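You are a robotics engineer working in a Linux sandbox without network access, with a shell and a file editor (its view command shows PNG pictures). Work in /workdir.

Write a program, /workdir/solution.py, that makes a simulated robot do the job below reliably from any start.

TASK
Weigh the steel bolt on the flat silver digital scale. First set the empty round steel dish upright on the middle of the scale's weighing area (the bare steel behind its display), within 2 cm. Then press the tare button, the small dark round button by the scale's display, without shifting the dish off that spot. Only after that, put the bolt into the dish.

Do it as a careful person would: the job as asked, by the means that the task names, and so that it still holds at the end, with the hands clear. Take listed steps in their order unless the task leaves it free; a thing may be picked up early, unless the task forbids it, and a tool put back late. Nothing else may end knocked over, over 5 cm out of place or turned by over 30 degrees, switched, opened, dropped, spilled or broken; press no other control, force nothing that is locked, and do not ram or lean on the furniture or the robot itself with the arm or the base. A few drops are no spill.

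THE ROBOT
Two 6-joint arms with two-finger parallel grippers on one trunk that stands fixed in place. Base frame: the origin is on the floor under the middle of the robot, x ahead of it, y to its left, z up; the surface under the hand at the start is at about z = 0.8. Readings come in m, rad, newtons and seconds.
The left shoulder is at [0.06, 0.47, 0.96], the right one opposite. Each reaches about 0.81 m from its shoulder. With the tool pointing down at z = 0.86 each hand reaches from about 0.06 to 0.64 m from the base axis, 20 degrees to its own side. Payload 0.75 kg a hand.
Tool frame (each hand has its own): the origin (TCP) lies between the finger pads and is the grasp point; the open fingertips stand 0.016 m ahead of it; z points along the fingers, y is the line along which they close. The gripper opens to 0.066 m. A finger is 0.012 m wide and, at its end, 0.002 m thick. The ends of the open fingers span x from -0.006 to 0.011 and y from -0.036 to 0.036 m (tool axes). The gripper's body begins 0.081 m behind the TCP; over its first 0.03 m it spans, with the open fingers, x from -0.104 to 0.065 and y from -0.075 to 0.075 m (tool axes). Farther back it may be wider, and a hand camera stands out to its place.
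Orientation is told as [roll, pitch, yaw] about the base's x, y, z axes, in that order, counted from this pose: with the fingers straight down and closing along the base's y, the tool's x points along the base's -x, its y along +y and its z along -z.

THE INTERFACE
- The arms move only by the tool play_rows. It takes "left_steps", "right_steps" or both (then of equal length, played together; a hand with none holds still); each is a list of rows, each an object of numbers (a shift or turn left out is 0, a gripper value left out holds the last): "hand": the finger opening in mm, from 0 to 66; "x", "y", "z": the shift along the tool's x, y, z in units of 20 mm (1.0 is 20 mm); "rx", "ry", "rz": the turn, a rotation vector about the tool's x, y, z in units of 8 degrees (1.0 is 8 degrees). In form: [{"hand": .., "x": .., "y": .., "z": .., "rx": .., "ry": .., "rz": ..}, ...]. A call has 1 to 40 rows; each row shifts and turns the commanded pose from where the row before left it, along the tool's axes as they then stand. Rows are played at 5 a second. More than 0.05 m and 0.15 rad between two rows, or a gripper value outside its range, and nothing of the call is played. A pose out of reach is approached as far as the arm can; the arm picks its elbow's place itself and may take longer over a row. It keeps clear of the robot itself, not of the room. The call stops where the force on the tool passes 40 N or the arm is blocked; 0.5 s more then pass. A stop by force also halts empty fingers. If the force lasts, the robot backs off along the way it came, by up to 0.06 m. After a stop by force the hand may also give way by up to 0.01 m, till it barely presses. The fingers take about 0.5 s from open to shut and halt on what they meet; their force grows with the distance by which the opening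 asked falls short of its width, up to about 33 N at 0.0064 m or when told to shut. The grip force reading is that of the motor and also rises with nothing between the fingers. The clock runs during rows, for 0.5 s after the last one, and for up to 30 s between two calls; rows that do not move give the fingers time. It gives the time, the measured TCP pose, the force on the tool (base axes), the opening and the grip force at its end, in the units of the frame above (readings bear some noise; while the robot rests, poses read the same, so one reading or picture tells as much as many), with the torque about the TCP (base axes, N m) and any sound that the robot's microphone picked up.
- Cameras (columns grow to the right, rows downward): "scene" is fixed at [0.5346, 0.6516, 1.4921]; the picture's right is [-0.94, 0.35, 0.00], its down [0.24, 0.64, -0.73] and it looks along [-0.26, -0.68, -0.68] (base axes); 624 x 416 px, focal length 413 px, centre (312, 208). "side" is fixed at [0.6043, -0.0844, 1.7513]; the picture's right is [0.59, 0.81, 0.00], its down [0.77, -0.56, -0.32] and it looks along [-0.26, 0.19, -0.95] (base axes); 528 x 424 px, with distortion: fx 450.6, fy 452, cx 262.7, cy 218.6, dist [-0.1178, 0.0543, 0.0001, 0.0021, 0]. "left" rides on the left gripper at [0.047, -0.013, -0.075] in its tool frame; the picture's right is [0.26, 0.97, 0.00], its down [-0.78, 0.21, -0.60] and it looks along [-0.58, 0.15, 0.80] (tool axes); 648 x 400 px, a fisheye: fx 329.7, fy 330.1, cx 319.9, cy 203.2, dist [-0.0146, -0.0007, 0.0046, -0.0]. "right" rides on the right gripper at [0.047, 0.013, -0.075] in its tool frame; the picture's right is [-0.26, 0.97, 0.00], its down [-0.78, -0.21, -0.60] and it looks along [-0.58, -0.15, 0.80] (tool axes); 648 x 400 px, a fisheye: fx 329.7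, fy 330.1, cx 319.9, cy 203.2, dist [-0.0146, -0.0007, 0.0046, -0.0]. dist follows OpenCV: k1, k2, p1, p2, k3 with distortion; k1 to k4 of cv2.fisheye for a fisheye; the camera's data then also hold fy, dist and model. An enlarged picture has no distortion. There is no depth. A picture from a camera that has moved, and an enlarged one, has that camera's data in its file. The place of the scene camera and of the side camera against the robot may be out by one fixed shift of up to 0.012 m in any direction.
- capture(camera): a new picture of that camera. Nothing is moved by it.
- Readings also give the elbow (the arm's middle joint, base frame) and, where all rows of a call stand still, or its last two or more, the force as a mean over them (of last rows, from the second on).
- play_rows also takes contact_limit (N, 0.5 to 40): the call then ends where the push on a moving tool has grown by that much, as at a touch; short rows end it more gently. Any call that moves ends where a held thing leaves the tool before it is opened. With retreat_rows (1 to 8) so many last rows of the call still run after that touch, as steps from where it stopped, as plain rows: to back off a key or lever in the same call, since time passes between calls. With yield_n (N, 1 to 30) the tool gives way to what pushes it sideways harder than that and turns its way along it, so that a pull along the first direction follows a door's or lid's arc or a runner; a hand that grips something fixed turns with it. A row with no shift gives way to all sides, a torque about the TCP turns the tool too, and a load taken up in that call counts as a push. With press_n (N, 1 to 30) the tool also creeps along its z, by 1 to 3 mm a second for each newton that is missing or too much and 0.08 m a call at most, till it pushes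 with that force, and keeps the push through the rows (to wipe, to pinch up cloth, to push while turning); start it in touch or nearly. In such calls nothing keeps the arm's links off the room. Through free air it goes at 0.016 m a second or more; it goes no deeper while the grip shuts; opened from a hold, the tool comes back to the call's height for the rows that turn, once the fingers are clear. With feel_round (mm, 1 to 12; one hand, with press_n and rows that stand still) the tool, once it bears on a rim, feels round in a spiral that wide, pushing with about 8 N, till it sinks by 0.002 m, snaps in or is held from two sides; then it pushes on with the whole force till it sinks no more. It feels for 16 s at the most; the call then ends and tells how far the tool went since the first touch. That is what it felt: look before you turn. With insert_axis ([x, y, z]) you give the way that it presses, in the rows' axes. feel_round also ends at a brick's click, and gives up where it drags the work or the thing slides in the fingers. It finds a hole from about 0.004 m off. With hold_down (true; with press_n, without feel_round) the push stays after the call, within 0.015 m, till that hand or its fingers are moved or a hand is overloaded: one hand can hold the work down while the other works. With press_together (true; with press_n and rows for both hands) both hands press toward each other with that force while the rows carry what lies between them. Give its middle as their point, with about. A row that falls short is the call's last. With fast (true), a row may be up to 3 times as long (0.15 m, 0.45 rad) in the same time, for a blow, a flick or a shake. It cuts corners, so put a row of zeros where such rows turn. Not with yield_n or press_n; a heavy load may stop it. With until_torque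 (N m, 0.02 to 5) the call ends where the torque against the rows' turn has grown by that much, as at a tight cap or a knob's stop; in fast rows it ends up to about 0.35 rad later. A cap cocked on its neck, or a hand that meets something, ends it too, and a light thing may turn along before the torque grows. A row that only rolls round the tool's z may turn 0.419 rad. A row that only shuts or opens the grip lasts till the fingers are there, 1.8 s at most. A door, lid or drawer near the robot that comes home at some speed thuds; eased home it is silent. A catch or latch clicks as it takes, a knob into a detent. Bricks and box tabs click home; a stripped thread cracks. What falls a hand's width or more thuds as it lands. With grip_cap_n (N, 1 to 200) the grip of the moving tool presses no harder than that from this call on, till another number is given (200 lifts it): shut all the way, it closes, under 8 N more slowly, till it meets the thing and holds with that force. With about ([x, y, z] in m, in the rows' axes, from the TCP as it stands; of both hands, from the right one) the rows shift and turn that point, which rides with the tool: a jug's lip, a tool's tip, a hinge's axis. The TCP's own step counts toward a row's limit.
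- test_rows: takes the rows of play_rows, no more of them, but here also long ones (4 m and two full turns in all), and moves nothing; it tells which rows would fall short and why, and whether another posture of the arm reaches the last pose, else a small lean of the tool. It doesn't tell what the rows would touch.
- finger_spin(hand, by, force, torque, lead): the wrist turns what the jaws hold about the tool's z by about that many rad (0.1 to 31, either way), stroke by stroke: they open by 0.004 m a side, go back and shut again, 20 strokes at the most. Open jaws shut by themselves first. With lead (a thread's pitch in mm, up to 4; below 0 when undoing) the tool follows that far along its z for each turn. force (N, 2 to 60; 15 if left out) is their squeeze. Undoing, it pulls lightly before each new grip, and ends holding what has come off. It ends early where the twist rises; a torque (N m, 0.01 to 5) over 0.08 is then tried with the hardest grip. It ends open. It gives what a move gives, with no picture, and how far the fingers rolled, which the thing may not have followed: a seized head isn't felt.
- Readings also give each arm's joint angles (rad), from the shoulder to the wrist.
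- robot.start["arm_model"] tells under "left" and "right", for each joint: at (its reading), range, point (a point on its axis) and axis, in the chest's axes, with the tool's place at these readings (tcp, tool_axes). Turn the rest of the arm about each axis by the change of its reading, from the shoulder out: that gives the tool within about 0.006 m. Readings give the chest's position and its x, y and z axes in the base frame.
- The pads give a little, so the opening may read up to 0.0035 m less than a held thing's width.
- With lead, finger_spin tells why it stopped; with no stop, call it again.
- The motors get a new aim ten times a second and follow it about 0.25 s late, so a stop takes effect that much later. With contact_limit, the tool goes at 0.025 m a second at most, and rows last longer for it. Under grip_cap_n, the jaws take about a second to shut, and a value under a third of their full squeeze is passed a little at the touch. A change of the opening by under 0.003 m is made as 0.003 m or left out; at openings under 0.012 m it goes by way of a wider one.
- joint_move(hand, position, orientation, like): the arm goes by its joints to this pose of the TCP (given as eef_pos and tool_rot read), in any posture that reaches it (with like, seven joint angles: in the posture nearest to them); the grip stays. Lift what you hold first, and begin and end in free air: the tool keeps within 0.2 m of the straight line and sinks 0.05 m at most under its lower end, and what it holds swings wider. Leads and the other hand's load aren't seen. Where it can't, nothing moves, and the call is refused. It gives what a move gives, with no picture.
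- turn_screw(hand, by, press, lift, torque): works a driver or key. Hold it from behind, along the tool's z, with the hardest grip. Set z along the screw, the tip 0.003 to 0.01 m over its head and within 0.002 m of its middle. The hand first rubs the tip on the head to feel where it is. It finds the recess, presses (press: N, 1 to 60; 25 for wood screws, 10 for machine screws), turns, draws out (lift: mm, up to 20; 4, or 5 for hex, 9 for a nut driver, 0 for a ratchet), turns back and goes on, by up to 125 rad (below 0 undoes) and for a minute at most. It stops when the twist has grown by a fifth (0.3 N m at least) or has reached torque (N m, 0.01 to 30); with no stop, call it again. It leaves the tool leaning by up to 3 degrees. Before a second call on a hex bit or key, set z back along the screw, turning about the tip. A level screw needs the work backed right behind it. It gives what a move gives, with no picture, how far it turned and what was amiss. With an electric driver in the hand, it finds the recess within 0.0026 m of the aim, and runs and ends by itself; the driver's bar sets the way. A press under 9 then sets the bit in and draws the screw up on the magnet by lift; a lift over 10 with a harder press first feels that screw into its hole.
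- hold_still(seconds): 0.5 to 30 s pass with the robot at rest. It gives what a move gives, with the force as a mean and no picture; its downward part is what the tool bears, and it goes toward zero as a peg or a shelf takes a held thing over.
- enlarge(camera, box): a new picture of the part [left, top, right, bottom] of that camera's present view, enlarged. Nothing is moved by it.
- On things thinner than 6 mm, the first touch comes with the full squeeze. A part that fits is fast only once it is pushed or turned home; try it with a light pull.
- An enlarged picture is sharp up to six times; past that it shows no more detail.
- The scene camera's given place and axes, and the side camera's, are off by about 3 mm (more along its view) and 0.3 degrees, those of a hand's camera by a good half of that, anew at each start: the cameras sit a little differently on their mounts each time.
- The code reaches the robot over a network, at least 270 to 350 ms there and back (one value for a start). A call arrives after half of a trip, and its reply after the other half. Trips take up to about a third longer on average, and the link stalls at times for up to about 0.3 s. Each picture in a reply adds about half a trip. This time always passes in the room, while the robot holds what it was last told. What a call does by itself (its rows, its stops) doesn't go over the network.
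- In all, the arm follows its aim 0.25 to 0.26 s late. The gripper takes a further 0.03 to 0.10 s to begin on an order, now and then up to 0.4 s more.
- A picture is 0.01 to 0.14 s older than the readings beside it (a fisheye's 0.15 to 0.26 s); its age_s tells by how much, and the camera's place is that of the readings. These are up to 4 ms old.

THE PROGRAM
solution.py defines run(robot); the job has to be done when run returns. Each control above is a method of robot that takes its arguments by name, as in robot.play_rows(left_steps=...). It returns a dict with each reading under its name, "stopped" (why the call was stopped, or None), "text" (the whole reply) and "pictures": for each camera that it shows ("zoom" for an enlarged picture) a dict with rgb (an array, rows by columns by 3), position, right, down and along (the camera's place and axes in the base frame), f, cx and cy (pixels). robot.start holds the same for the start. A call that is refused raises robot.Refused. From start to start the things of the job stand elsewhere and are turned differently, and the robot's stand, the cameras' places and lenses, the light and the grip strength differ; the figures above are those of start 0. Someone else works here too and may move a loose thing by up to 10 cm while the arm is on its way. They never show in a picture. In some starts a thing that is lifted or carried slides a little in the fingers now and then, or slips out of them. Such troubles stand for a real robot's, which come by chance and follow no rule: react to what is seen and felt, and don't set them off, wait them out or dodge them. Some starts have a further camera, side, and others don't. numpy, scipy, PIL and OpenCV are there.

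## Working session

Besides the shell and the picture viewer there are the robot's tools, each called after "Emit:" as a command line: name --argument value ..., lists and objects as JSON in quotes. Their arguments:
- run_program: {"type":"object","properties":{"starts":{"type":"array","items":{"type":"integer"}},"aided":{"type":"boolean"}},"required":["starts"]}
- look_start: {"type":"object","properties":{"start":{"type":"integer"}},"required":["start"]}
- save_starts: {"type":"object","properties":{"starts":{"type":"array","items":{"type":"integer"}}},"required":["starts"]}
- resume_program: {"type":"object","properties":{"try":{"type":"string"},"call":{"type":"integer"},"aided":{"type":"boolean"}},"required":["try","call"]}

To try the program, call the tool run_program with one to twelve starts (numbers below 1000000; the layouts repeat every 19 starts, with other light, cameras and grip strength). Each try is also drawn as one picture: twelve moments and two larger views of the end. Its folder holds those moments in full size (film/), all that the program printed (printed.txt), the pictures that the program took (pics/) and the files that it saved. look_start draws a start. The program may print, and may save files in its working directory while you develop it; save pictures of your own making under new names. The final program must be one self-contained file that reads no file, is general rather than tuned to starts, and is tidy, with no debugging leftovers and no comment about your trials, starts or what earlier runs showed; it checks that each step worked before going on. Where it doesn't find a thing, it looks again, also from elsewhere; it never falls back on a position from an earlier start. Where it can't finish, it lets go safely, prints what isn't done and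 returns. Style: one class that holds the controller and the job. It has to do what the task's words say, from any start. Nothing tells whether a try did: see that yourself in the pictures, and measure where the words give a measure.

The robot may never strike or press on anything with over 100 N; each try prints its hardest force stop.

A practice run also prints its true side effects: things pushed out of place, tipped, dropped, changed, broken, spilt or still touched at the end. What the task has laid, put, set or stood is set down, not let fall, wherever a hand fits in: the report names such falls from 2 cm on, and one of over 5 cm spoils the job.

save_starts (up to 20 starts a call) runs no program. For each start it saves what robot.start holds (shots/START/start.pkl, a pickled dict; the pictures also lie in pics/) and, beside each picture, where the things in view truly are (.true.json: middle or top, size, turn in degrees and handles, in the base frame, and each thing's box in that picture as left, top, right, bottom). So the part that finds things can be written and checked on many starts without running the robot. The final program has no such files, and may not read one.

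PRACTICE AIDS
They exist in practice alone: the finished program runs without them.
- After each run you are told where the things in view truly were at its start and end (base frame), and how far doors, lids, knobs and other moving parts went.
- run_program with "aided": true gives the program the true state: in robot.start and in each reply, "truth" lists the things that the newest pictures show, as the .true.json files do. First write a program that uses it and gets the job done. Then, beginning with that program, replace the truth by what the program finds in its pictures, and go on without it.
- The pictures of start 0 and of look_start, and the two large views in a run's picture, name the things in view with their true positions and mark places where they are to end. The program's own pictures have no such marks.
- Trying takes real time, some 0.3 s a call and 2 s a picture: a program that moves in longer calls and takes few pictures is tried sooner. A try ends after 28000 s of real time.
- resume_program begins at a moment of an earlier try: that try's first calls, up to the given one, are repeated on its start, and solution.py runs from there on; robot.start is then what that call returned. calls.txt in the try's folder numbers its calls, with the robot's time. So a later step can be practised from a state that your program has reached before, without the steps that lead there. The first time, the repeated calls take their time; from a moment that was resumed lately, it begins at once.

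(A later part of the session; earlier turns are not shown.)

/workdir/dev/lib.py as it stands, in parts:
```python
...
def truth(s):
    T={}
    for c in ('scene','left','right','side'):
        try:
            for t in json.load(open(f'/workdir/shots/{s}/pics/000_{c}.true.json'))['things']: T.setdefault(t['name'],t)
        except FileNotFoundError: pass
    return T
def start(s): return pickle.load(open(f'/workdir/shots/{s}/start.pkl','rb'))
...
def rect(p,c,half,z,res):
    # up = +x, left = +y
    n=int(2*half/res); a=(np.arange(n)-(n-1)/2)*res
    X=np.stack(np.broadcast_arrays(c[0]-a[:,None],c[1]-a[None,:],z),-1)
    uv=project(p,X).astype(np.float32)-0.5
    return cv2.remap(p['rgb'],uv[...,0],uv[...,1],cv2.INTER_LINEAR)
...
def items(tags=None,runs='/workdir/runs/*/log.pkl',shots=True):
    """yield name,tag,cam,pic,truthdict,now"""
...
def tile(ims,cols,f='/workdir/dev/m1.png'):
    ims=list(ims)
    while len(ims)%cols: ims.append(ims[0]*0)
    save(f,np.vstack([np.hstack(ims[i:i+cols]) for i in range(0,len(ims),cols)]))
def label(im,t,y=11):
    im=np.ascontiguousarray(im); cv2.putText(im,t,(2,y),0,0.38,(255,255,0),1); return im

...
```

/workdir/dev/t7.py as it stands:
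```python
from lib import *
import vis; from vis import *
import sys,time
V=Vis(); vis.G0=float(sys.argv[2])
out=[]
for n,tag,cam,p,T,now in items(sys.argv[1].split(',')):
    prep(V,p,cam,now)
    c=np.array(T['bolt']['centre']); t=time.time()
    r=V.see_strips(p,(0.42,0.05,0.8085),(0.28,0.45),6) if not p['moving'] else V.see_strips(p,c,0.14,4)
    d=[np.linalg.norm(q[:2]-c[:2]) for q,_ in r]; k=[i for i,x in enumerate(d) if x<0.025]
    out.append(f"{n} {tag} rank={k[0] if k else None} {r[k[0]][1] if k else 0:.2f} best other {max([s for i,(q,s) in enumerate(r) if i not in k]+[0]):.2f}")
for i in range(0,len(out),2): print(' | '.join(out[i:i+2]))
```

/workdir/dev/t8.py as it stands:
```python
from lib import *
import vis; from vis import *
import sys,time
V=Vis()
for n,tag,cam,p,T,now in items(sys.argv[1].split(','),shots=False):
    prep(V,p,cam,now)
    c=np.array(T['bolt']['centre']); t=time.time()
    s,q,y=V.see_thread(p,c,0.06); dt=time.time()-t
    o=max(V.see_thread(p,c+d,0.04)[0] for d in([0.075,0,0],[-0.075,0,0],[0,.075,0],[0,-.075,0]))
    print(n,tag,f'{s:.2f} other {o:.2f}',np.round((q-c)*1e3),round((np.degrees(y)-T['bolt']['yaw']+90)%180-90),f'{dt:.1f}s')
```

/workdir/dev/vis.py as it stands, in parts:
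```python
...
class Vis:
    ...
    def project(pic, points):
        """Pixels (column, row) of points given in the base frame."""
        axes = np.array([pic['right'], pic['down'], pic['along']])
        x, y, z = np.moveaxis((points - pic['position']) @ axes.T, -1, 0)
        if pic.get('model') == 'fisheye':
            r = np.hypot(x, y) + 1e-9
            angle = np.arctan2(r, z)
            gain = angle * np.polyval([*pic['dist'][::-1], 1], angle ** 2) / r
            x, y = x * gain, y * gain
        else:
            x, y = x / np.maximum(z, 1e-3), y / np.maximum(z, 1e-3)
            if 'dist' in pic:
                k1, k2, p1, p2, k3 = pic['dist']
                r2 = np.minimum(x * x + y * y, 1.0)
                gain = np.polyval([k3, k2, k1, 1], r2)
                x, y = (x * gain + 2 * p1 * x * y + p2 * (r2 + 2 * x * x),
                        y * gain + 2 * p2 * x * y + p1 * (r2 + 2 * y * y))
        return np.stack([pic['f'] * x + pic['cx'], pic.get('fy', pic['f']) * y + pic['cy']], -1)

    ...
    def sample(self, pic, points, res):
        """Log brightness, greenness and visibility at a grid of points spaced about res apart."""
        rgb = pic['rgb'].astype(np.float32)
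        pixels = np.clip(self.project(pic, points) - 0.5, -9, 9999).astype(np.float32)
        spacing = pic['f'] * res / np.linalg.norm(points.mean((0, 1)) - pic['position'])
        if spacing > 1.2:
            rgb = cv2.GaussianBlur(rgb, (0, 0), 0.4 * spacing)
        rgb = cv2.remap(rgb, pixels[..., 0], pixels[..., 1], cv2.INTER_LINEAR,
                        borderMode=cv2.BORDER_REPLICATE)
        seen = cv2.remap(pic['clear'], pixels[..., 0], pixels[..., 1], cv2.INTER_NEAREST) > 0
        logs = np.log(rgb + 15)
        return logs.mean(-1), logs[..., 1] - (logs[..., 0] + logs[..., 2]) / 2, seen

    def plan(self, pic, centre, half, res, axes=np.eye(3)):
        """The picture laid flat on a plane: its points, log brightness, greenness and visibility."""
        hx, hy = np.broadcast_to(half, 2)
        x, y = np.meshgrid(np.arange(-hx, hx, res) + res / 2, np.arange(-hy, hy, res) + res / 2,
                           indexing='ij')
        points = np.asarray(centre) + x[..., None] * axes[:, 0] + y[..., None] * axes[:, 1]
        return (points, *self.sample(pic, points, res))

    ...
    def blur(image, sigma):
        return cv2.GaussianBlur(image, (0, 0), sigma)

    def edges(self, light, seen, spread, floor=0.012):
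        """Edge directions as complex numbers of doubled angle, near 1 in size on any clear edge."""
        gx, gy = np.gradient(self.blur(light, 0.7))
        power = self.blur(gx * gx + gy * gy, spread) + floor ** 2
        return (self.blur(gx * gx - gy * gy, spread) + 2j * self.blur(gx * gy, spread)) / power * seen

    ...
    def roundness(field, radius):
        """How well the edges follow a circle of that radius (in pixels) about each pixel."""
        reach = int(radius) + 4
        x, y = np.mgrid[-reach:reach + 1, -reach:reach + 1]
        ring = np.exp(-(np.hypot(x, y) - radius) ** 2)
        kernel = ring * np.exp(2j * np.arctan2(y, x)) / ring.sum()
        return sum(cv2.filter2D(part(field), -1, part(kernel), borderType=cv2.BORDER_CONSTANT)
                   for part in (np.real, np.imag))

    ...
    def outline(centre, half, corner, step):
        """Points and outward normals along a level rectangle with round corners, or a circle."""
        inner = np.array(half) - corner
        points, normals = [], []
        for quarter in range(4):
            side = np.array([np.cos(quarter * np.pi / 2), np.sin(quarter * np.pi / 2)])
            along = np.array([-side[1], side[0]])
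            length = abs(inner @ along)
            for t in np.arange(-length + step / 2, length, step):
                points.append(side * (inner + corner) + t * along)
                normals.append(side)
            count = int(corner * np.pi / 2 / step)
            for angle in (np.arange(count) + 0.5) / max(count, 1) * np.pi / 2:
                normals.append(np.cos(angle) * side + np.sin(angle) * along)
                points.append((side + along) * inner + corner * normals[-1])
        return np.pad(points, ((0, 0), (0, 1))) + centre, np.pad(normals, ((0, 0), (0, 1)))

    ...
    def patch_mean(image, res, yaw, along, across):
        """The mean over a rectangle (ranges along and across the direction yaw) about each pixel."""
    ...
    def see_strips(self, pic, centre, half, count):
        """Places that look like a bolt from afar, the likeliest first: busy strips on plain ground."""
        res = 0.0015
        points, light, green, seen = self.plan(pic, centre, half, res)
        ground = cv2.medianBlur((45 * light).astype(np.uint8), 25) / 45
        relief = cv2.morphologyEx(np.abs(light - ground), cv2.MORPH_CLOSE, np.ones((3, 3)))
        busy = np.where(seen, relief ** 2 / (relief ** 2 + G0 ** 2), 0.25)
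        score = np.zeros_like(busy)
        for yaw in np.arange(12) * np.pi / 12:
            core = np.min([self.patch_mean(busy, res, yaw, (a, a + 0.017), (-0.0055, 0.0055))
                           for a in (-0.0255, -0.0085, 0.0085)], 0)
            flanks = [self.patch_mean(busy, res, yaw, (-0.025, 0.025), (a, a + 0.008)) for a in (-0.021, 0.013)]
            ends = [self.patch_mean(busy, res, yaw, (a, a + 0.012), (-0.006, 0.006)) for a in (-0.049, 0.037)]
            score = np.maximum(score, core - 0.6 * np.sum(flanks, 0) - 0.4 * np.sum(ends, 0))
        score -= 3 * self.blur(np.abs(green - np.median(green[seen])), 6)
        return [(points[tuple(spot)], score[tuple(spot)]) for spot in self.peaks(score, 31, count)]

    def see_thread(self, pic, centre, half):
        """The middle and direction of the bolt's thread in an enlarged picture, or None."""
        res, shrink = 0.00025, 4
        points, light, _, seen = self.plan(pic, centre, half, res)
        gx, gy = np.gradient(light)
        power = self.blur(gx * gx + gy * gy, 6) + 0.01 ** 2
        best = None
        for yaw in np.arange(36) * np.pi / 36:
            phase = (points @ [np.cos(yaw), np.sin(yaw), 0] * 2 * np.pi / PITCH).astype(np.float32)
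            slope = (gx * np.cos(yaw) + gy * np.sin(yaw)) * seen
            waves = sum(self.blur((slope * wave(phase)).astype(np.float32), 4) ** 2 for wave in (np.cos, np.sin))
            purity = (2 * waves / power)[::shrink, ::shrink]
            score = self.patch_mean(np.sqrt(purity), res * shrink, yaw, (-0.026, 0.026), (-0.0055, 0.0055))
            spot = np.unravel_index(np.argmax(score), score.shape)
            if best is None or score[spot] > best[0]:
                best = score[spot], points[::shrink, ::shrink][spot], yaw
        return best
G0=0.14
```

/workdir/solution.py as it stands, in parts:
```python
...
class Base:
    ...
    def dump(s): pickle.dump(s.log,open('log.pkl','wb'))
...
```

View /workdir/dev/m1.png

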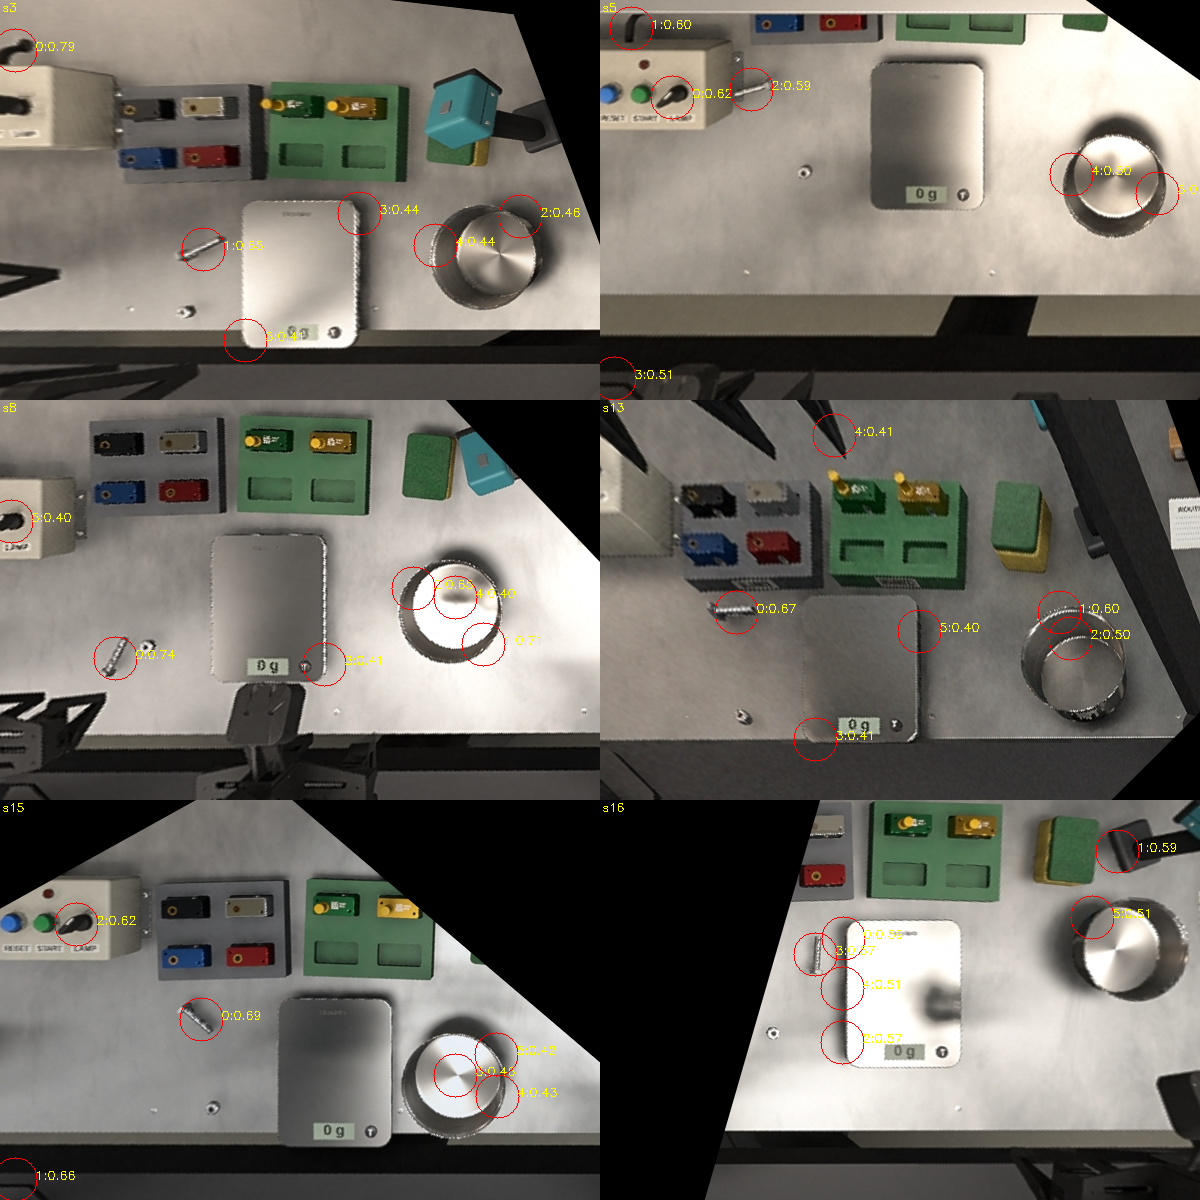

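```bash
cd /workdir/dev && python3 - <<'E'
s=open('vis.py').read()
s=s.replace("""        score = np.zeros_like(busy)
""","""        ridge = cv2.morphologyEx(light, cv2.MORPH_TOPHAT, np.ones((7, 7)))
        busy = (busy + seen * ridge ** 2 / (ridge ** 2 + G0 ** 2)) / 2
        score = np.zeros_like(busy)
""")
a=s.index("        res, shrink = 0.00025, 4"); b=s.index("G0=0.14")
s=s[:a]+"""        res, shrink = 0.00025, 4
        points, light, _, seen = self.plan(pic, centre, half, res)
        gx, gy = np.gradient(self.blur(light, 0.8) - self.blur(light, 1.6))
        power = self.blur(gx * gx + gy * gy, 4) + 0.3*sum(self.blur(g * g, 4) for g in np.gradient(self.blur(light, 2.5))) + 0.003 ** 2
        cos, sin = ((self.blur(part, 4) / power * seen)[::shrink, ::shrink] for part in (gx * gx - gy * gy, 2 * gx * gy))
        best = None
        for yaw in np.radians(np.arange(0, 180, 4)):
            ribs = (cos * np.cos(2 * yaw) + sin * np.sin(2 * yaw)).astype(np.float32)
            score = self.patch_mean(ribs, res * shrink, yaw, (-0.025, 0.025), (-0.0045, 0.0045))
            spot = np.unravel_index(np.argmax(score), score.shape)
            if best is None or score[spot] > best[0]:
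                best = score[spot], points[::shrink, ::shrink][spot], yaw
        return best
"""+s[b:]
open('vis.py','w').write(s)
E
python3 t7.py scene,bolt_far,bolt_hi 0.14; python3 t8.py bolt_hiz,bolt_lo,z_bolt
```

```text
s0 scene rank=0 0.63 best other 0.46 | s1 scene rank=0 0.59 best other 0.32
s2 scene rank=0 0.57 best other 0.40 | s3 scene rank=0 0.51 best other 0.41
s4 scene rank=0 0.47 best other 0.31 | s5 scene rank=0 0.56 best other 0.37
s6 scene rank=0 0.57 best other 0.31 | s7 scene rank=0 0.61 best other 0.28
s8 scene rank=0 0.58 best other 0.47 | s9 scene rank=0 0.46 best other 0.30
s10 scene rank=0 0.55 best other 0.44 | s11 scene rank=0 0.46 best other 0.39
s12 scene rank=0 0.61 best other 0.34 | s13 scene rank=0 0.60 best other 0.54
s14 scene rank=0 0.51 best other 0.41 | s15 scene rank=0 0.51 best other 0.37
s16 scene rank=0 0.48 best other 0.33 | s17 scene rank=0 0.47 best other 0.29
s18 scene rank=0 0.52 best other 0.47 | s19 scene rank=0 0.60 best other 0.39
003_0 bolt_hi rank=0 0.46 best other 0.32 | 003_0 bolt_hi rank=0 0.51 best other 0.02
004_9 bolt_far rank=0 0.47 best other 0.40 | 004_9 bolt_hi rank=0 0.35 best other 0.22
005_1 bolt_far rank=0 0.43 best other 0.27 | 005_1 bolt_hi rank=1 0.40 best other 0.44
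005_13 bolt_far rank=0 0.53 best other 0.44 | 005_13 bolt_hi rank=0 0.40 best other 0.34
005_16 bolt_far rank=0 0.49 best other 0.17 | 005_16 bolt_hi rank=0 0.49 best other 0.32
005_18 bolt_far rank=0 0.43 best other 0.21 | 005_18 bolt_hi rank=0 0.35 best other 0.32
005_5 bolt_far rank=0 0.40 best other 0.21 | 005_5 bolt_hi rank=0 0.43 best other 0.20
005_8 bolt_far rank=0 0.48 best other 0.18 | 005_8 bolt_hi rank=0 0.45 best other 0.03
003_0 bolt_lo 0.09 other 0.13 [1. 8. 0.] -2 0.1s
004_9 z_bolt 0.07 other 0.08 [33.  4.  0.] -75 0.1s
004_9 bolt_hiz 0.49 other 0.13 [-6. -6.  0.] -3 0.1s
004_9 bolt_lo 0.14 other 0.15 [ 20. -47.   0.] -59 0.1s
005_1 z_bolt 0.38 other 0.14 [ -4. -11.   0.] 1 0.1s
005_1 bolt_hiz 0.53 other 0.15 [ 0. -8.  0.] 5 0.1s
005_1 bolt_lo 0.10 other 0.08 [ 31. -44.   0.] 85 0.1s
005_13 z_bolt 0.24 other 0.30 [-4. 32.  0.] 48 0.1s
005_13 bolt_hiz 0.23 other 0.26 [-3.  8.  0.] 8 0.1s
005_13 bolt_lo 0.13 other 0.14 [-6. 26.  0.] 8 0.1s
005_16 z_bolt 0.28 other 0.14 [14.  0.  0.] 2 0.1s
005_16 bolt_hiz 0.64 other 0.11 [ 2. -6.  0.] 6 0.1s
005_16 bolt_lo 0.28 other 0.20 [-11.  -2.   0.] 6 0.1s
005_18 z_bolt 0.37 other 0.12 [10.  1.  0.] -1 0.1s
005_18 bolt_hiz 0.61 other 0.11 [-2.  2.  0.] -1 0.1s
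005_18 bolt_lo 0.18 other 0.11 [-5.  3.  0.] 3 0.1s
005_5 z_bolt 0.08 other 0.10 [22.  4.  0.] -85 0.1s
005_5 bolt_hiz 0.31 other 0.08 [3. 8. 0.] 3 0.1s
005_5 bolt_lo 0.06 other 0.05 [-10.  44.   0.] -1 0.1s
005_8 z_bolt 0.17 other 0.13 [-13.   3.   0.] 62 0.1s
005_8 bolt_hiz 0.55 other 0.07 [-10.   1.   0.] 2 0.1s
005_8 bolt_lo 0.24 other 0.08 [-8.  2.  0.] 6 0.1s
```

```bash
cd /workdir/dev && python3 - <<'E'
from lib import *
ims=[]
for n,tag,cam,p,T,now in items(['bolt_hiz'],shots=False,runs='/workdir/runs/005*/log.pkl'):
    if n not in('005_13','005_5','005_16'): continue
    c=T['bolt']['centre']
    ims.append(label(rect(p,c,0.04,0.8085,0.0002),n+tag))
tile(ims,3)
E
```

```text
(no output)
```

View /workdir/dev/m1.png

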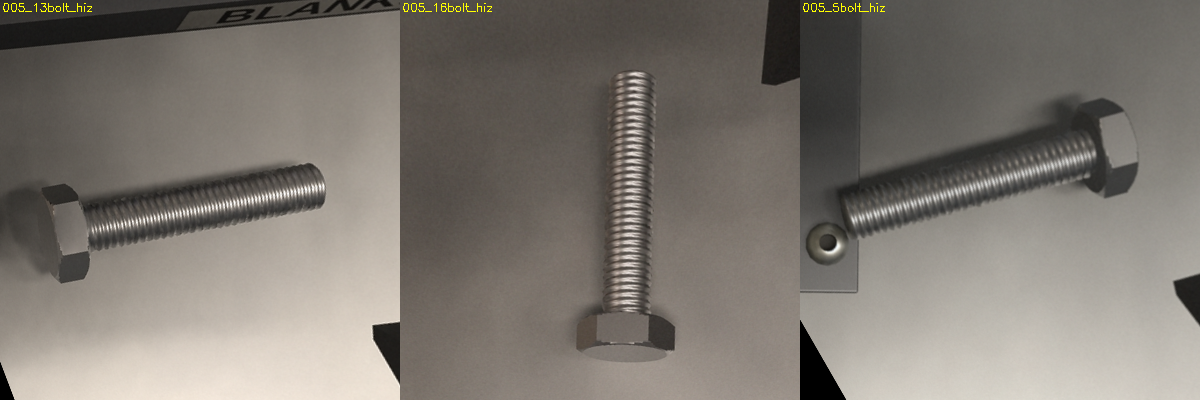

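```bash
cd /workdir/dev && python3 - <<'E'
s=open('vis.py').read()
s=s.replace("res, shrink = 0.00025, 4","res, shrink = 0.0002, 5")
s=s.replace("gx, gy = np.gradient(self.blur(light, 0.8) - self.blur(light, 1.6))","gx, gy = np.gradient(light - self.blur(light, 1.5))")
s=s.replace("0.3*sum(self.blur(g * g, 4) for g in np.gradient(self.blur(light, 2.5))) + 0.003 ** 2","K1*sum(self.blur(g * g, 4) for g in np.gradient(self.blur(light, 3))) + K2 ** 2")
s+="K1=1;K2=0.008\n"
open('vis.py','w').write(s)
s=open('t8.py').read().replace("V=Vis()","V=Vis(); vis.K1=float(sys.argv[2]); vis.K2=float(sys.argv[3])"); open('t8.py','w').write(s)
E
python3 t8.py bolt_hiz,z_bolt,z_end 1 0.008;echo; python3 t8.py bolt_hiz 0.3 0.008;echo;  python3 t8.py bolt_hiz 3 0.005
```

```text
004_9 z_bolt 0.03 other 0.03 [41. 36.  0.] 73 0.1s
004_9 bolt_hiz 0.47 other 0.11 [-6. -6.  0.] 1 0.1s
004_9 z_end 0.10 other 0.09 [28. 41.  0.] -90 0.1s
005_1 z_bolt 0.30 other 0.06 [ -4. -11.   0.] 1 0.1s
005_1 bolt_hiz 0.53 other 0.10 [ 0. -9.  0.] 5 0.1s
005_1 z_end 0.46 other 0.13 [ -3. -12.   0.] 3 0.1s
005_13 z_bolt 0.18 other 0.17 [ 39. -39.   0.] 28 0.1s
005_13 bolt_hiz 0.44 other 0.25 [-1. -2.  0.] 8 0.1s
005_13 z_end 0.18 other 0.20 [-35.  39.   0.] 42 0.1s
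005_16 z_bolt 0.22 other 0.08 [13.  0.  0.] 2 0.1s
005_16 bolt_hiz 0.60 other 0.09 [ 1. -6.  0.] 6 0.1s
005_16 z_end 0.36 other 0.11 [13.  0.  0.] 4 0.1s
005_18 z_bolt 0.30 other 0.06 [8. 2. 0.] -1 0.1s
005_18 bolt_hiz 0.68 other 0.09 [ 5. -4.  0.] -1 0.1s
005_18 z_end 0.14 other 0.13 [-33.  32.   0.] 15 0.1s
005_5 z_bolt 0.05 other 0.04 [-10.  25.   0.] -77 0.1s
005_5 bolt_hiz 0.45 other 0.07 [3. 7. 0.] 3 0.1s
005_5 z_end 0.04 other 0.11 [ -5. -44.   0.] -29 0.1s
005_8 z_bolt 0.13 other 0.08 [-13.  -1.   0.] 54 0.1s
005_8 bolt_hiz 0.59 other 0.07 [-1. -3.  0.] 2 0.1s
005_8 z_end 0.15 other 0.15 [-42. -39.   0.] 73 0.1s

004_9 bolt_hiz 0.57 other 0.14 [-6. -6.  0.] 1 0.1s
005_1 bolt_hiz 0.64 other 0.13 [ 0. -9.  0.] 5 0.1s
005_13 bolt_hiz 0.51 other 0.28 [-1. -2.  0.] 8 0.1s
005_16 bolt_hiz 0.63 other 0.11 [ 1. -6.  0.] 6 0.1s
005_18 bolt_hiz 0.74 other 0.12 [ 5. -4.  0.] -1 0.1s
005_5 bolt_hiz 0.56 other 0.08 [2. 8. 0.] 3 0.1s
005_8 bolt_hiz 0.62 other 0.08 [-1. -3.  0.] 2 0.1s

004_9 bolt_hiz 0.32 other 0.10 [-6. -6.  0.] 1 0.1s
005_1 bolt_hiz 0.36 other 0.09 [ 0. -9.  0.] 5 0.1s
005_13 bolt_hiz 0.34 other 0.20 [-1. -2.  0.] 8 0.1s
005_16 bolt_hiz 0.53 other 0.10 [ 1. -6.  0.] 6 0.1s
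005_18 bolt_hiz 0.57 other 0.09 [ 5. -4.  0.] -1 0.1s
005_5 bolt_hiz 0.29 other 0.07 [3. 7. 0.] 3 0.1s
005_8 bolt_hiz 0.54 other 0.09 [-1. -3.  0.] 2 0.1s
```

```bash
cd /workdir/dev
python3 - <<'E'
from lib import *
d=start(0); print([k for k in d if k!='pictures']); print(d['pictures']['left'].keys())
print({(tuple(np.round(start(s)['chest position'],3)),tuple(np.round(start(s)['arm_model']['left']['point'][1],2))) for s in range(20)})
print(truth(0)['parts scale']['centre'],truth(19)['parts scale']['centre'],truth(19)['bolt']['centre'])
L=pickle.load(open('/workdir/runs/005_start1/log.pkl','rb')); print(L[8]['now']); print({k:v for k,v in L[2]['pic'].items() if k!='rgb'})
E
grep -h "left the tool" ../runs/*/printed.txt | cut -c100-500
```

```text
['stopped', 'text', 'time_s', 'left_eef_pos', 'left_tool_rot', 'left_contact_force', 'left_moment', 'left_opening', 'left_gripper_force', 'left_joint angles', 'left_elbow', 'right_eef_pos', 'right_tool_rot', 'right_contact_force', 'right_moment', 'right_opening', 'right_gripper_force', 'right_joint angles', 'right_elbow', 'chest position', 'chest axes', 'arm_model']
dict_keys(['position', 'right', 'down', 'along', 'f', 'cx', 'cy', 'fy', 'dist', 'model', 'age_s', 'rgb'])
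{((np.float64(-0.0), np.float64(-0.0), np.float64(0.96)), (np.float64(0.06), np.float64(0.47), np.float64(0.0)))}
[0.45, 0.1, 0.809] [0.45, 0.1, 0.809] [0.489, 0.315, 0.809]
{'stopped': None, 'time_s': 22.7, 'left_eef_pos': [0.2402, 0.3986, 1.0571], 'left_tool_rot': [-0.007, 0.002, 0.002], 'left_contact_force': [4.5, -3.6, 0.0], 'left_moment': [0.02, -0.05, 0.05], 'left_opening': 0.0659, 'left_gripper_force': 0.1, 'left_joint angles': [0.37, -0.55, 0.0, 2.087, 0.009, 1.604, 0.372], 'left_elbow': [-0.0389, 0.508, 1.2468], 'right_eef_pos': [0.4141, -0.2728, 0.8811], 'right_tool_rot': [0.243, -0.3, -0.08], 'right_contact_force': [-1.4, -1.5, -14.6], 'right_moment': [0.05, -0.37, -0.07], 'right_opening': 0.0025, 'right_gripper_force': 33.2, 'right_joint angles': [0.483, 0.119, 0.0, 2.114, 0.099, 0.531, 0.45], 'right_elbow': [0.144, -0.4261, 1.2509], "right joints allow a turn about the tool's z of": [2.618, -3.491], 'chest position': [0.0002, 0.0, 0.9601], 'chest axes': [[1.0, 0.0, 0.0], [0.0, 1.0, 0.0], [0.0, 0.0, 1.0]]}
{'position': array([0.8259, 0.2646, 1.5451]), 'right': array([-0.5186,  0.855 ,  0.    ]), 'down': array([ 0.6381,  0.387 , -0.6656]), 'along': array([-0.5691, -0.3452, -0.7463]), 'f': 1245.3, 'cx': 286.2, 'cy': -16.3, 'age_s': 0.039}
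, 0.9] op=0.0 g=25.8 stopped in row 6 (left hand): the held thing left the tool; the commanded pose is now the measured one ['stopped in row 6 (left hand): the held thing left the tool; the commanded pose is now the measured one']
```

```bash
cd /workdir/dev && cat > main.py <<'E'
"""Weigh a bolt: set the dish on the scale, press tare, then put the bolt into the dish.

Lengths are in metres and places in the base frame. The fixed cameras tell roughly where things
are; a hand's own camera guides each grasp and the press, and every set-down ends on touch.
"""
import cv2
import numpy as np
from scipy.ndimage import gaussian_filter1d, maximum_filter
from scipy.spatial.transform import Rotation

UP = np.array([0.0, 0.0, 1.0])
TOOL_DOWN = np.diag([-1.0, 1.0, -1.0])
SIDE = {'left': 1, 'right': -1}
WRIST_BACK = 0.2  # from the TCP back to the wrist
WRIST_REACH = 0.575  # from the shoulder to the wrist, with the elbow still bent
FINGERTIP = np.array([0.005, 0.0, 0.016])  # of the shut fingers, in the tool frame
SAG = 0.006  # how far a sinking hand stays above its command

BENCH_Z = 0.800
SCALE_Z = 0.818
SCALE_HALF = (0.109, 0.084)
# Parts of the scale, from the middle of its top, with x pointing from the display to the back.
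PAN = np.array([0.018, 0.0, 0.0])
BUTTON = np.array([-0.086, -0.055, 0.003])
BUTTON_RADIUS = 0.009
DISPLAY = np.array([-0.086, 0.0, 0.0])
DISPLAY_HALF = (0.012, 0.030)
RIM_RADIUS, RIM_HEIGHT = 0.0735, 0.042
FLOOR_RADIUS, FLOOR_HEIGHT = 0.063, 0.014
WALL_RADIUS, WALL_HEIGHT, WALL_SLANT = 0.070, 0.034, 20  # where the dish is gripped; degrees
BOLT_AXIS = 0.0085  # above what the bolt lies on

MAX_STEPS = 16


class BoltWeigher:
    def __init__(self, robot):
        self.robot = robot
        self.readings = robot.start
        self.fixed_cameras = [name for name in ('scene', 'side') if name in robot.start['pictures']]
        self.aim = {hand: self.pose(hand) for hand in SIDE}
        self.parked = set()
        self.hand = 'right'  # the hand that worked last
        self.holding = False
        self.scale = None  # the middle of its top, and its axes
        self.skew = np.eye(3)  # how the hand is truly turned against its readings
        self.last_dish = None
        self.clicked = None  # None until the button has been pressed with the dish in place
        self.centred = self.tared = self.loaded = False

    # ---------------------------------------------------------------- the job

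    def run(self):
        """Look at the scale, do the first step that is still open, and look again."""
        for _ in range(MAX_STEPS):
            try:
                self.inspect()
                if not self.centred:
                    self.move_dish()
                elif not self.tared:
                    self.press_tare()
                elif not self.loaded:
                    self.move_bolt()
                else:
                    break
            except (RuntimeError, self.robot.Refused) as trouble:
                print(f'Trouble: {trouble}')
                self.let_go()
        try:
            self.park(*SIDE)
        except (RuntimeError, self.robot.Refused) as trouble:
            print(f'The hands are not parked: {trouble}')
        steps = {'setting the dish on the middle of the scale': self.centred,
                 'taring the scale': self.tared, 'putting the bolt into the dish': self.loaded}
        left = [step for step, done in steps.items() if not done]
        print('Not done: ' + ', '.join(left) if left else 'Done: the bolt is on the tared scale.')

    def inspect(self):
        """See from above the scale which of the steps hold."""
        if self.scale is None:
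            self.find_scale()
        middle, axes = self.scale
        self.view(self.hand, middle, axes @ TOOL_DOWN, [-0.095, 0, 0.165])
        pic = self.look_at_scale()
        dish = self.see_dish(pic, self.on_scale(PAN), 0.05, SCALE_Z, 0.65)
        offset = np.inf if dish is None else np.linalg.norm((dish - self.on_scale(PAN))[:2])
        self.centred = offset < (0.011 if self.clicked is None else 0.016)
        digits = self.count_digits(pic)
        if self.tared:
            bolt = self.see_bolt(pic, self.on_scale(PAN) + (FLOOR_HEIGHT + BOLT_AXIS) * UP, 0.07)
            self.loaded = bolt is not None and self.in_dish(bolt[0])
        elif self.centred and self.clicked is not None:
            self.tared = digits == 1 if digits else self.clicked

    def move_dish(self):
        """Take the dish by its wall and set it on the middle of the weighing area."""
        if not self.loaded:
            self.clicked, self.tared = None, False
        hand, axes = self.take_dish(self.find_dish())
        depth = self.position(hand)[2] - self.last_dish[2]
        height = max(self.last_dish[2] + 0.047, SCALE_Z + 0.029) + depth
        self.lift(hand, height)
        self.check_hold(hand, 'dish', 0.001)
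        axes = self.turn('z', -30 * SIDE[hand]) @ axes
        goal = self.grip_point(hand, self.on_scale(PAN), self.skew @ axes)
        self.move(hand, [*goal[:2], height], axes, step=0.02)
        self.check_hold(hand, 'dish', 0.001)
        self.feel(hand, [*goal[:2], SCALE_Z + depth - 0.012], 0.022, 0.0025)
        self.release(hand, 36)

    def take_dish(self, dish):
        """Grip the wall on the hand's own side; gives the hand and how it is turned."""
        hand = 'left' if dish[1] > self.scale[0][1] + 0.06 else 'right'
        for pitch in (0, 10, 20, 30):
            axes = self.turn('x', -WALL_SLANT * SIDE[hand]) @ self.turn('y', -pitch) @ TOOL_DOWN
            if self.in_reach(hand, self.grip_point(hand, self.on_scale(PAN), axes) + 0.03 * UP, axes):
                break
        axes = self.turn('z', 30 * SIDE[hand]) @ axes
        self.view(hand, dish + RIM_HEIGHT * UP, axes, [-0.05, -0.015 * SIDE[hand], 0.15])
        dish = self.see_dish(self.look(hand), dish, 0.12, dish[2], 0.55)
        if dish is None:
            raise RuntimeError('the hand does not see the dish')
        stayed = self.last_dish is not None and np.linalg.norm(dish - self.last_dish) < 0.01
        self.last_dish = dish
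        self.move(hand, self.grip_point(hand, dish, axes) - 0.052 * axes[:, 2], axes, opening=45)
        close = self.see_dish(self.look(hand), dish, 0.10, dish[2], 0.3)
        if close is not None and np.linalg.norm(close - dish) < 0.015:
            dish = (dish + close) / 2
        elif not stayed:
            raise RuntimeError('the dish is no longer where it was')
        goal = self.grip_point(hand, dish, axes)
        self.feel(hand, goal, 0.034, 0.006, axes[:, 2])
        if self.position(hand)[2] > goal[2] + 0.010:
            raise RuntimeError('a finger met something above the dish wall')
        self.grip(hand, 'dish', 0.001)
        return hand, axes

    def grip_point(self, hand, dish, axes):
        outward = SIDE[hand] * axes[:, 1] * [1, 1, 0]
        return dish + WALL_RADIUS * outward / np.linalg.norm(outward) + WALL_HEIGHT * UP

    def press_tare(self):
        """Press the middle of the button with the shut fingers, no deeper than its click."""
        hand = 'right'
        axes = self.scale[1] @ self.turn('z', 28) @ self.turn('y', -8) @ TOOL_DOWN
        axes = self.view(hand, self.on_scale(BUTTON), axes, FINGERTIP + [0, 0, 0.036], opening=44)
        self.look_at_scale()
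        self.set_opening(hand, 0)
        goal = self.on_scale(BUTTON) - self.skew @ axes @ FINGERTIP
        self.feel(hand, goal - 0.010 * UP, 0.020, 0.0015, firm=9.0)
        self.clicked = 'click' in self.readings['text']
        self.lift(hand, goal[2] + 0.05)

    def move_bolt(self):
        """Take the bolt by its shank and lay it on the floor of the dish."""
        hand, bolt = self.find_bolt()
        if self.in_dish(bolt[0]):
            return
        self.take_bolt(hand, *bolt)
        outward = (self.on_scale(PAN) - self.shoulder(hand)) * [1, 1, 0]
        distance = np.linalg.norm(outward)
        goal = self.on_scale(PAN) - outward / distance * np.clip(distance - 0.6, 0, 0.015)
        axes = self.turn('z', np.degrees(np.arctan2(outward[1], outward[0]))) @ TOOL_DOWN
        _, axes = self.lean(hand, goal + 0.08 * UP, axes, np.zeros(3))
        height = SCALE_Z + RIM_HEIGHT + 0.034 + 0.03 * np.hypot(*axes[:2, 2])
        self.lift(hand, height)
        self.check_hold(hand, 'bolt', 0.005)
        self.move(hand, [*goal[:2], height - 0.003], axes, step=0.02)
        self.check_hold(hand, 'bolt', 0.005)
        floor = SCALE_Z + FLOOR_HEIGHT
        self.feel(hand, [*goal[:2], floor + 0.008], 0.024, 0.002)
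        if self.position(hand)[2] > floor + 0.036:
            raise RuntimeError('the bolt met something above the floor of the dish')
        self.release(hand, 26)

    def take_bolt(self, hand, bolt, yaw):
        """Come down over the bolt in two looks, feel for the ground beside it and grip."""
        outward = bolt - self.shoulder(hand)
        forward = np.degrees(np.arctan2(outward[1], outward[0]))
        for distance in (0.10, 0.048):
            axes = self.turn('z', forward + (yaw - forward + 90) % 180 - 90) @ TOOL_DOWN
            _, axes = self.lean(hand, bolt + 0.06 * UP, axes, np.zeros(3))
            self.view(hand, bolt, axes, [0, 0, distance], opening=30)
            seen = self.see_thread(self.look(hand), bolt)
            if seen is None or np.linalg.norm(seen[0] - bolt) > 0.025:
                raise RuntimeError('the bolt is no longer where it was')
            bolt, yaw = seen
        tips = np.array([(x, y, 0.016) for x in (-0.006, 0.011) for y in (-0.017, 0.017)]) @ axes.T
        touch = bolt - BOLT_AXIS * UP - tips[:, 2].min() * UP - axes @ [0.0025, 0, 0.008] * [1, 1, 0]
        self.feel(hand, touch - 0.007 * UP, 0.025, 0.002)
        if self.position(hand)[2] > touch[2] + 0.006:
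            raise RuntimeError('a finger met something beside the bolt')
        self.grip(hand, 'bolt', 0.005)

    def on_scale(self, point):
        return self.scale[0] + self.scale[1] @ point

    def over_scale(self, point):
        return (np.abs((point - self.scale[0]) @ self.scale[1])[:2] < SCALE_HALF).all()

    def in_dish(self, point):
        return self.centred and np.linalg.norm((point - self.on_scale(PAN))[:2]) < FLOOR_RADIUS

    # ---------------------------------------------------------------- searching

    def overviews(self):
        """Pictures of the bench with the part that each is good for: fixed cameras, then hands."""
        self.park(*SIDE)
        for camera in self.fixed_cameras:
            yield self.look(camera), np.array([0.42, 0.0, BENCH_Z]), (0.26, 0.46)
        for hand, side in SIDE.items():
            for x, y in ((0.32, 0.28), (0.32, 0.08), (0.49, 0.08), (0.49, 0.28)):
                spot = np.array([x, side * y, BENCH_Z])
                self.view(hand, spot, TOOL_DOWN, [-0.06, 0, 0.23])
                yield self.look(hand), spot, 0.16

    def find_scale(self):
        for pic, spot, half in self.overviews():
            scale = self.see_scale(pic, spot, half)
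            if scale is not None:
                yaw = np.degrees(np.arctan2(scale[1][1, 0], scale[1][0, 0]))
                self.scale = np.array([*scale[0][:2], SCALE_Z]), self.turn('z', yaw)
                return
        raise RuntimeError('the scale is nowhere to be seen')

    def find_dish(self):
        for pic, spot, half in self.overviews():
            for ground in (BENCH_Z, SCALE_Z):
                dish = self.see_dish(pic, spot, half, ground, 0.8)
                if dish is not None:
                    return np.array([*dish[:2], SCALE_Z if self.over_scale(dish) else BENCH_Z])
        raise RuntimeError('the dish is nowhere to be seen')

    def find_bolt(self):
        """The hand on the bolt's side, and the bolt's place and direction as that hand sees them."""
        for pic, spot, half in self.overviews():
            for place in self.see_strips(pic, spot + BOLT_AXIS * UP, half)[:2]:
                hand = 'left' if place[1] > self.scale[0][1] - 0.06 else 'right'
                self.view(hand, place, TOOL_DOWN, [-0.035, 0, 0.19])
                bolt = self.see_bolt(self.look(hand), place, 0.12)
                if bolt is not None:
                    return hand, bolt
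        raise RuntimeError('the bolt is nowhere to be seen')

    def look_at_scale(self):
        """Measure the scale from the hand; gives the picture, with its camera set right by it."""
        pic = self.look(self.hand)
        scale = self.see_scale(pic, self.on_scale(DISPLAY), 0.16)
        if scale is None:
            self.scale = None
            raise RuntimeError('the hand does not see the scale')
        middle, axes = scale
        error = Rotation.from_matrix(self.scale[1] @ axes.T).as_rotvec()
        self.skew = Rotation.from_rotvec(error.clip(-0.16, 0.16)).as_matrix()
        tcp = self.position(self.hand)
        self.scale = (np.array([*(tcp + self.skew @ (middle - tcp))[:2], SCALE_Z]), self.skew @ axes)
        pic.update({key: self.skew @ pic[key] for key in ('right', 'down', 'along')},
                   position=self.scale[0] + self.skew @ (pic['position'] - middle))
        return pic

    # ---------------------------------------------------------------- recognising

    def see_scale(self, pic, spot, half):
        """The scale's middle and axes, known by the round button beside the green display."""
        res = 0.0012
        points, light, green, seen = self.plan(pic, [*spot[:2], SCALE_Z], half, res)
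        field = self.edges(light, seen, 1.5)
        buttons = self.peaks(self.roundness(field, BUTTON_RADIUS / res), 5, 300)
        if not len(buttons):
            return None
        parts = [self.outline(BUTTON, [BUTTON_RADIUS] * 2, BUTTON_RADIUS, 0.002),
                 self.outline(DISPLAY, DISPLAY_HALF, 0.0, 0.003),
                 self.outline(np.zeros(3), SCALE_HALF, 0.019, 0.008)]
        yaws = np.arange(0, 360, 4)
        turns = np.exp(1j * np.radians(yaws))[:, None]

        def along(image, part):
            offsets = (part[0] - BUTTON) @ [1, 1j, 0] * turns / res
            rows = np.rint(buttons[:, :1, None] + offsets.real).astype(int)
            columns = np.rint(buttons[:, 1:, None] + offsets.imag).astype(int)
            return image[rows.clip(0, image.shape[0] - 1), columns.clip(0, image.shape[1] - 1)]

        button, display, body = ((along(field, part) / (part[1] @ [1, 1j, 0] * turns) ** 2).real.mean(-1)
                                 for part in parts)
        inside, outside = (np.median(along(green, self.outline(DISPLAY, size, 0.0, 0.004)), -1)
                           for size in ((0.008, 0.025), (0.017, 0.036)))
        tint = np.clip((inside - outside) / 0.06, 0, 1) * (inside < np.median(green[seen]) + 0.25)
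        score = (tint + 0.2) * button.clip(0) * (0.3 + display + body)
        best, yaw = np.unravel_index(np.argmax(score), score.shape)
        if score[best, yaw] < 0.6:
            return None
        axes = self.turn('z', yaws[yaw])
        middle = points[tuple(buttons[best])] - axes @ BUTTON * [1, 1, 0]
        tilt = 0.07 if pic['camera'] in SIDE else 0.005
        for count in (2, 3):
            middle, axes = self.fit(pic, parts[:count], middle, axes, [0.05, 0.05, tilt / 5, tilt, tilt, 0.3])
        return middle, axes

    def see_dish(self, pic, spot, half, ground, least):
        """The middle of a dish that stands at height ground, known by its rim and its floor."""
        res, score, parts = 0.0015, 0, []
        for radius, height, weight in ((RIM_RADIUS, RIM_HEIGHT, 1.0), (FLOOR_RADIUS, FLOOR_HEIGHT, 0.7)):
            points, light, _, seen = self.plan(pic, [*spot[:2], ground + height], np.add(half, 0.08), res)
            score += weight * self.blur(self.roundness(self.edges(light, seen, 1.0), radius / res), 1.0)
            parts.append(self.outline(height * UP, [radius] * 2, radius, 0.004))
        if score.max() < least:
            return None
        middle = np.array([*points.reshape(-1, 3)[np.argmax(score)][:2], ground])
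        tilt = 0.03 if pic['camera'] in SIDE else 0.005
        middle, _ = self.fit(pic, parts, middle, np.eye(3), [0.05, 0.05, tilt / 10, tilt, tilt, 0.01])
        return np.array([*middle[:2], ground])

    def count_digits(self, pic):
        """How many digits the display shows, by the width of its text; None if it can't be read."""
        res = 0.0005
        _, light, _, seen = self.plan(pic, self.on_scale(DISPLAY), (0.009, 0.029), res, self.scale[1])
        ink = cv2.morphologyEx(light, cv2.MORPH_BLACKHAT, np.ones((15, 15)))
        columns = np.flatnonzero((ink > max(ink.max() / 2, 0.1)).sum(0) > 2)
        if not seen.all() or len(columns) < 10:
            return None
        return 1 + int(np.searchsorted([0.035, 0.047], np.ptp(columns) * res))

    def see_strips(self, pic, spot, half):
        """Places that look like the bolt from afar, likeliest first: glinting strips on plain ground."""
        res = 0.0015
        points, light, green, seen = self.plan(pic, spot, half, res)
        ground = cv2.medianBlur((45 * light).astype(np.uint8), 25) / 45
        relief = cv2.morphologyEx(np.abs(light - ground), cv2.MORPH_CLOSE, np.ones((3, 3)))
        glint = cv2.morphologyEx(light, cv2.MORPH_TOPHAT, np.ones((7, 7)))
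        busy = np.where(seen, sum(cue ** 2 / (cue ** 2 + 0.14 ** 2) for cue in (relief, glint)) / 2, 0.12)
        score = np.zeros_like(busy)
        for yaw in range(0, 180, 15):
            core = [self.patch_mean(busy, res, yaw, (x, 0), (0.0085, 0.0055)) for x in (-0.017, 0, 0.017)]
            flanks = [self.patch_mean(busy, res, yaw, (0, y), (0.025, 0.004)) for y in (-0.017, 0.017)]
            ends = [self.patch_mean(busy, res, yaw, (x, 0), (0.006, 0.006)) for x in (-0.043, 0.043)]
            score = np.maximum(score, np.min(core, 0) - 0.6 * sum(flanks) - 0.4 * sum(ends))
        score -= 3 * self.blur(np.abs(green - np.median(green)), 6)
        return [points[tuple(peak)] for peak in self.peaks(score - 0.15, 31, 3)]

    def see_bolt(self, pic, spot, half):
        """The first strip in a hand's picture that shows a thread when enlarged."""
        for place in self.see_strips(pic, spot, half):
            bolt = self.see_thread(pic, place)
            if bolt is not None:
                return bolt
        return None

    def see_thread(self, pic, spot):
        """Enlarge the spot; gives the middle and direction (degrees) of a thread there, or None."""
        res, shrink = 0.0002, 5
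        zoom = self.enlarge(pic, spot, 0.045)
        if zoom is None:
            return None
        points, light, _, seen = self.plan(zoom, spot, 0.05, res)
        gx, gy = np.gradient(light - self.blur(light, 1.5))
        coarse = sum(slope ** 2 for slope in np.gradient(self.blur(light, 3)))
        power = self.blur(gx * gx + gy * gy + 0.3 * coarse, 4) + 0.008 ** 2
        ribs = (self.blur(gx * gx - gy * gy, 4) + 2j * self.blur(gx * gy, 4)) / power * seen
        yaws = np.arange(0, 180, 4)
        score = np.array([self.patch_mean((ribs[::shrink, ::shrink] * np.exp(-2j * np.radians(yaw))).real.copy(),
                                          res * shrink, yaw, (0, 0), (0.025, 0.0045)) for yaw in yaws])
        yaw, row, column = np.unravel_index(np.argmax(score), score.shape)
        if score.max() < 0.35:
            return None
        ray = points[row * shrink, column * shrink] - zoom['position']
        for ground, lies_there in ((SCALE_Z + FLOOR_HEIGHT, self.in_dish), (SCALE_Z, self.over_scale),
                                   (BENCH_Z, lambda point: True)):
            middle = zoom['position'] + ray * (ground + BOLT_AXIS - zoom['position'][2]) / ray[2]
            if lies_there(middle):
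                return middle, yaws[yaw]

    # ---------------------------------------------------------------- pictures

    def look(self, camera):
        return self.prepare(self.robot.capture(camera=camera)['pictures'][camera], camera)

    def enlarge(self, pic, spot, radius):
        """An enlarged picture of a spot in pic, in the same frame as pic; None if it is out of view."""
        size = radius * pic['f'] / np.linalg.norm(spot - pic['position'])
        box = np.clip(self.project(pic, spot) + [[-size], [size]], 0, pic['rgb'].shape[1::-1])
        if np.ptp(box, axis=0).min() < size:
            return None
        reply = self.robot.enlarge(camera=pic['camera'], box=[int(edge) for edge in box.flat])
        zoom = self.prepare(reply['pictures']['zoom'], pic['camera'])
        correction = np.array([pic['right'], pic['down'], pic['along']]).T @ pic['given_axes']
        zoom.update({key: correction @ zoom[key] for key in ('right', 'down', 'along')},
                    position=pic['position'])
        return zoom

    def prepare(self, pic, camera):
        """The picture with a mask of what the hand's own fingers leave clear."""
        clear = np.ones(pic['rgb'].shape[:2], np.uint8)
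        for side in (-1, 1) if camera in SIDE else ():
            position, axes = self.pose(camera)
            pad = self.readings[f'{camera}_opening'] / 2
            tip = [(x, side * (pad + y), 0.017) for x in (-0.007, 0.012) for y in (-0.001, 0.003)]
            root = [(x, side * (pad + y), -0.06) for x in (-0.03, 0.024) for y in (0.0, 0.048)]
            pixels = self.project(pic, position + np.linspace(tip, root, 8).reshape(-1, 3) @ axes.T)
            cv2.fillConvexPoly(clear, cv2.convexHull(pixels.clip(-2e4, 2e4).astype(np.int32)), 0)
        return dict(pic, camera=camera, clear=clear,
                    given_axes=np.array([pic['right'], pic['down'], pic['along']]))

    @staticmethod
    def project(pic, points):
        """Pixels (column, row) of points given in the base frame."""
        axes = np.array([pic['right'], pic['down'], pic['along']])
        x, y, z = np.moveaxis((points - pic['position']) @ axes.T, -1, 0)
        if pic.get('model') == 'fisheye':
            r = np.hypot(x, y) + 1e-9
            angle = np.arctan2(r, z)
            gain = angle * np.polyval([*pic['dist'][::-1], 1], angle ** 2) / r
            x, y = x * gain, y * gain
        else:
            x, y = x / np.maximum(z, 1e-3), y / np.maximum(z, 1e-3)
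            if 'dist' in pic:
                k1, k2, p1, p2, k3 = pic['dist']
                r2 = np.minimum(x * x + y * y, 1.0)
                gain = np.polyval([k3, k2, k1, 1], r2)
                x, y = (x * gain + 2 * p1 * x * y + p2 * (r2 + 2 * x * x),
                        y * gain + 2 * p2 * x * y + p1 * (r2 + 2 * y * y))
        return np.stack([pic['f'] * x + pic['cx'], pic.get('fy', pic['f']) * y + pic['cy']], -1)

    def sample(self, pic, points, res):
        """Log brightness, greenness and visibility at a grid of points spaced about res apart."""
        rgb = pic['rgb'].astype(np.float32)
        spacing = pic['f'] * res / np.linalg.norm(points.mean((0, 1)) - pic['position'])
        if spacing > 1.2:
            rgb = self.blur(rgb, 0.4 * spacing)
        pixels = np.clip(self.project(pic, points) - 0.5, -9, 9999).astype(np.float32)
        logs = np.log(cv2.remap(rgb, pixels, None, cv2.INTER_LINEAR, borderMode=cv2.BORDER_REPLICATE) + 15)
        seen = cv2.remap(pic['clear'], pixels, None, cv2.INTER_NEAREST) > 0
        return logs.mean(-1), logs[..., 1] - (logs[..., 0] + logs[..., 2]) / 2, seen

    def plan(self, pic, middle, half, res, axes=np.eye(3)):
        """The picture laid flat on a plane: its points, log brightness, greenness and visibility."""
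        x, y = np.meshgrid(*(np.arange(-size, size, res) + res / 2 for size in np.broadcast_to(half, 2)),
                           indexing='ij')
        points = middle + x[..., None] * axes[:, 0] + y[..., None] * axes[:, 1]
        return (points, *self.sample(pic, points, res))

    @staticmethod
    def blur(image, sigma):
        return cv2.GaussianBlur(image, (0, 0), sigma)

    def edges(self, light, seen, spread):
        """Edge directions as complex numbers of doubled angle, near 1 in size on any clear edge."""
        gx, gy = np.gradient(self.blur(light, 0.7))
        power = self.blur(gx * gx + gy * gy, spread) + 0.012 ** 2
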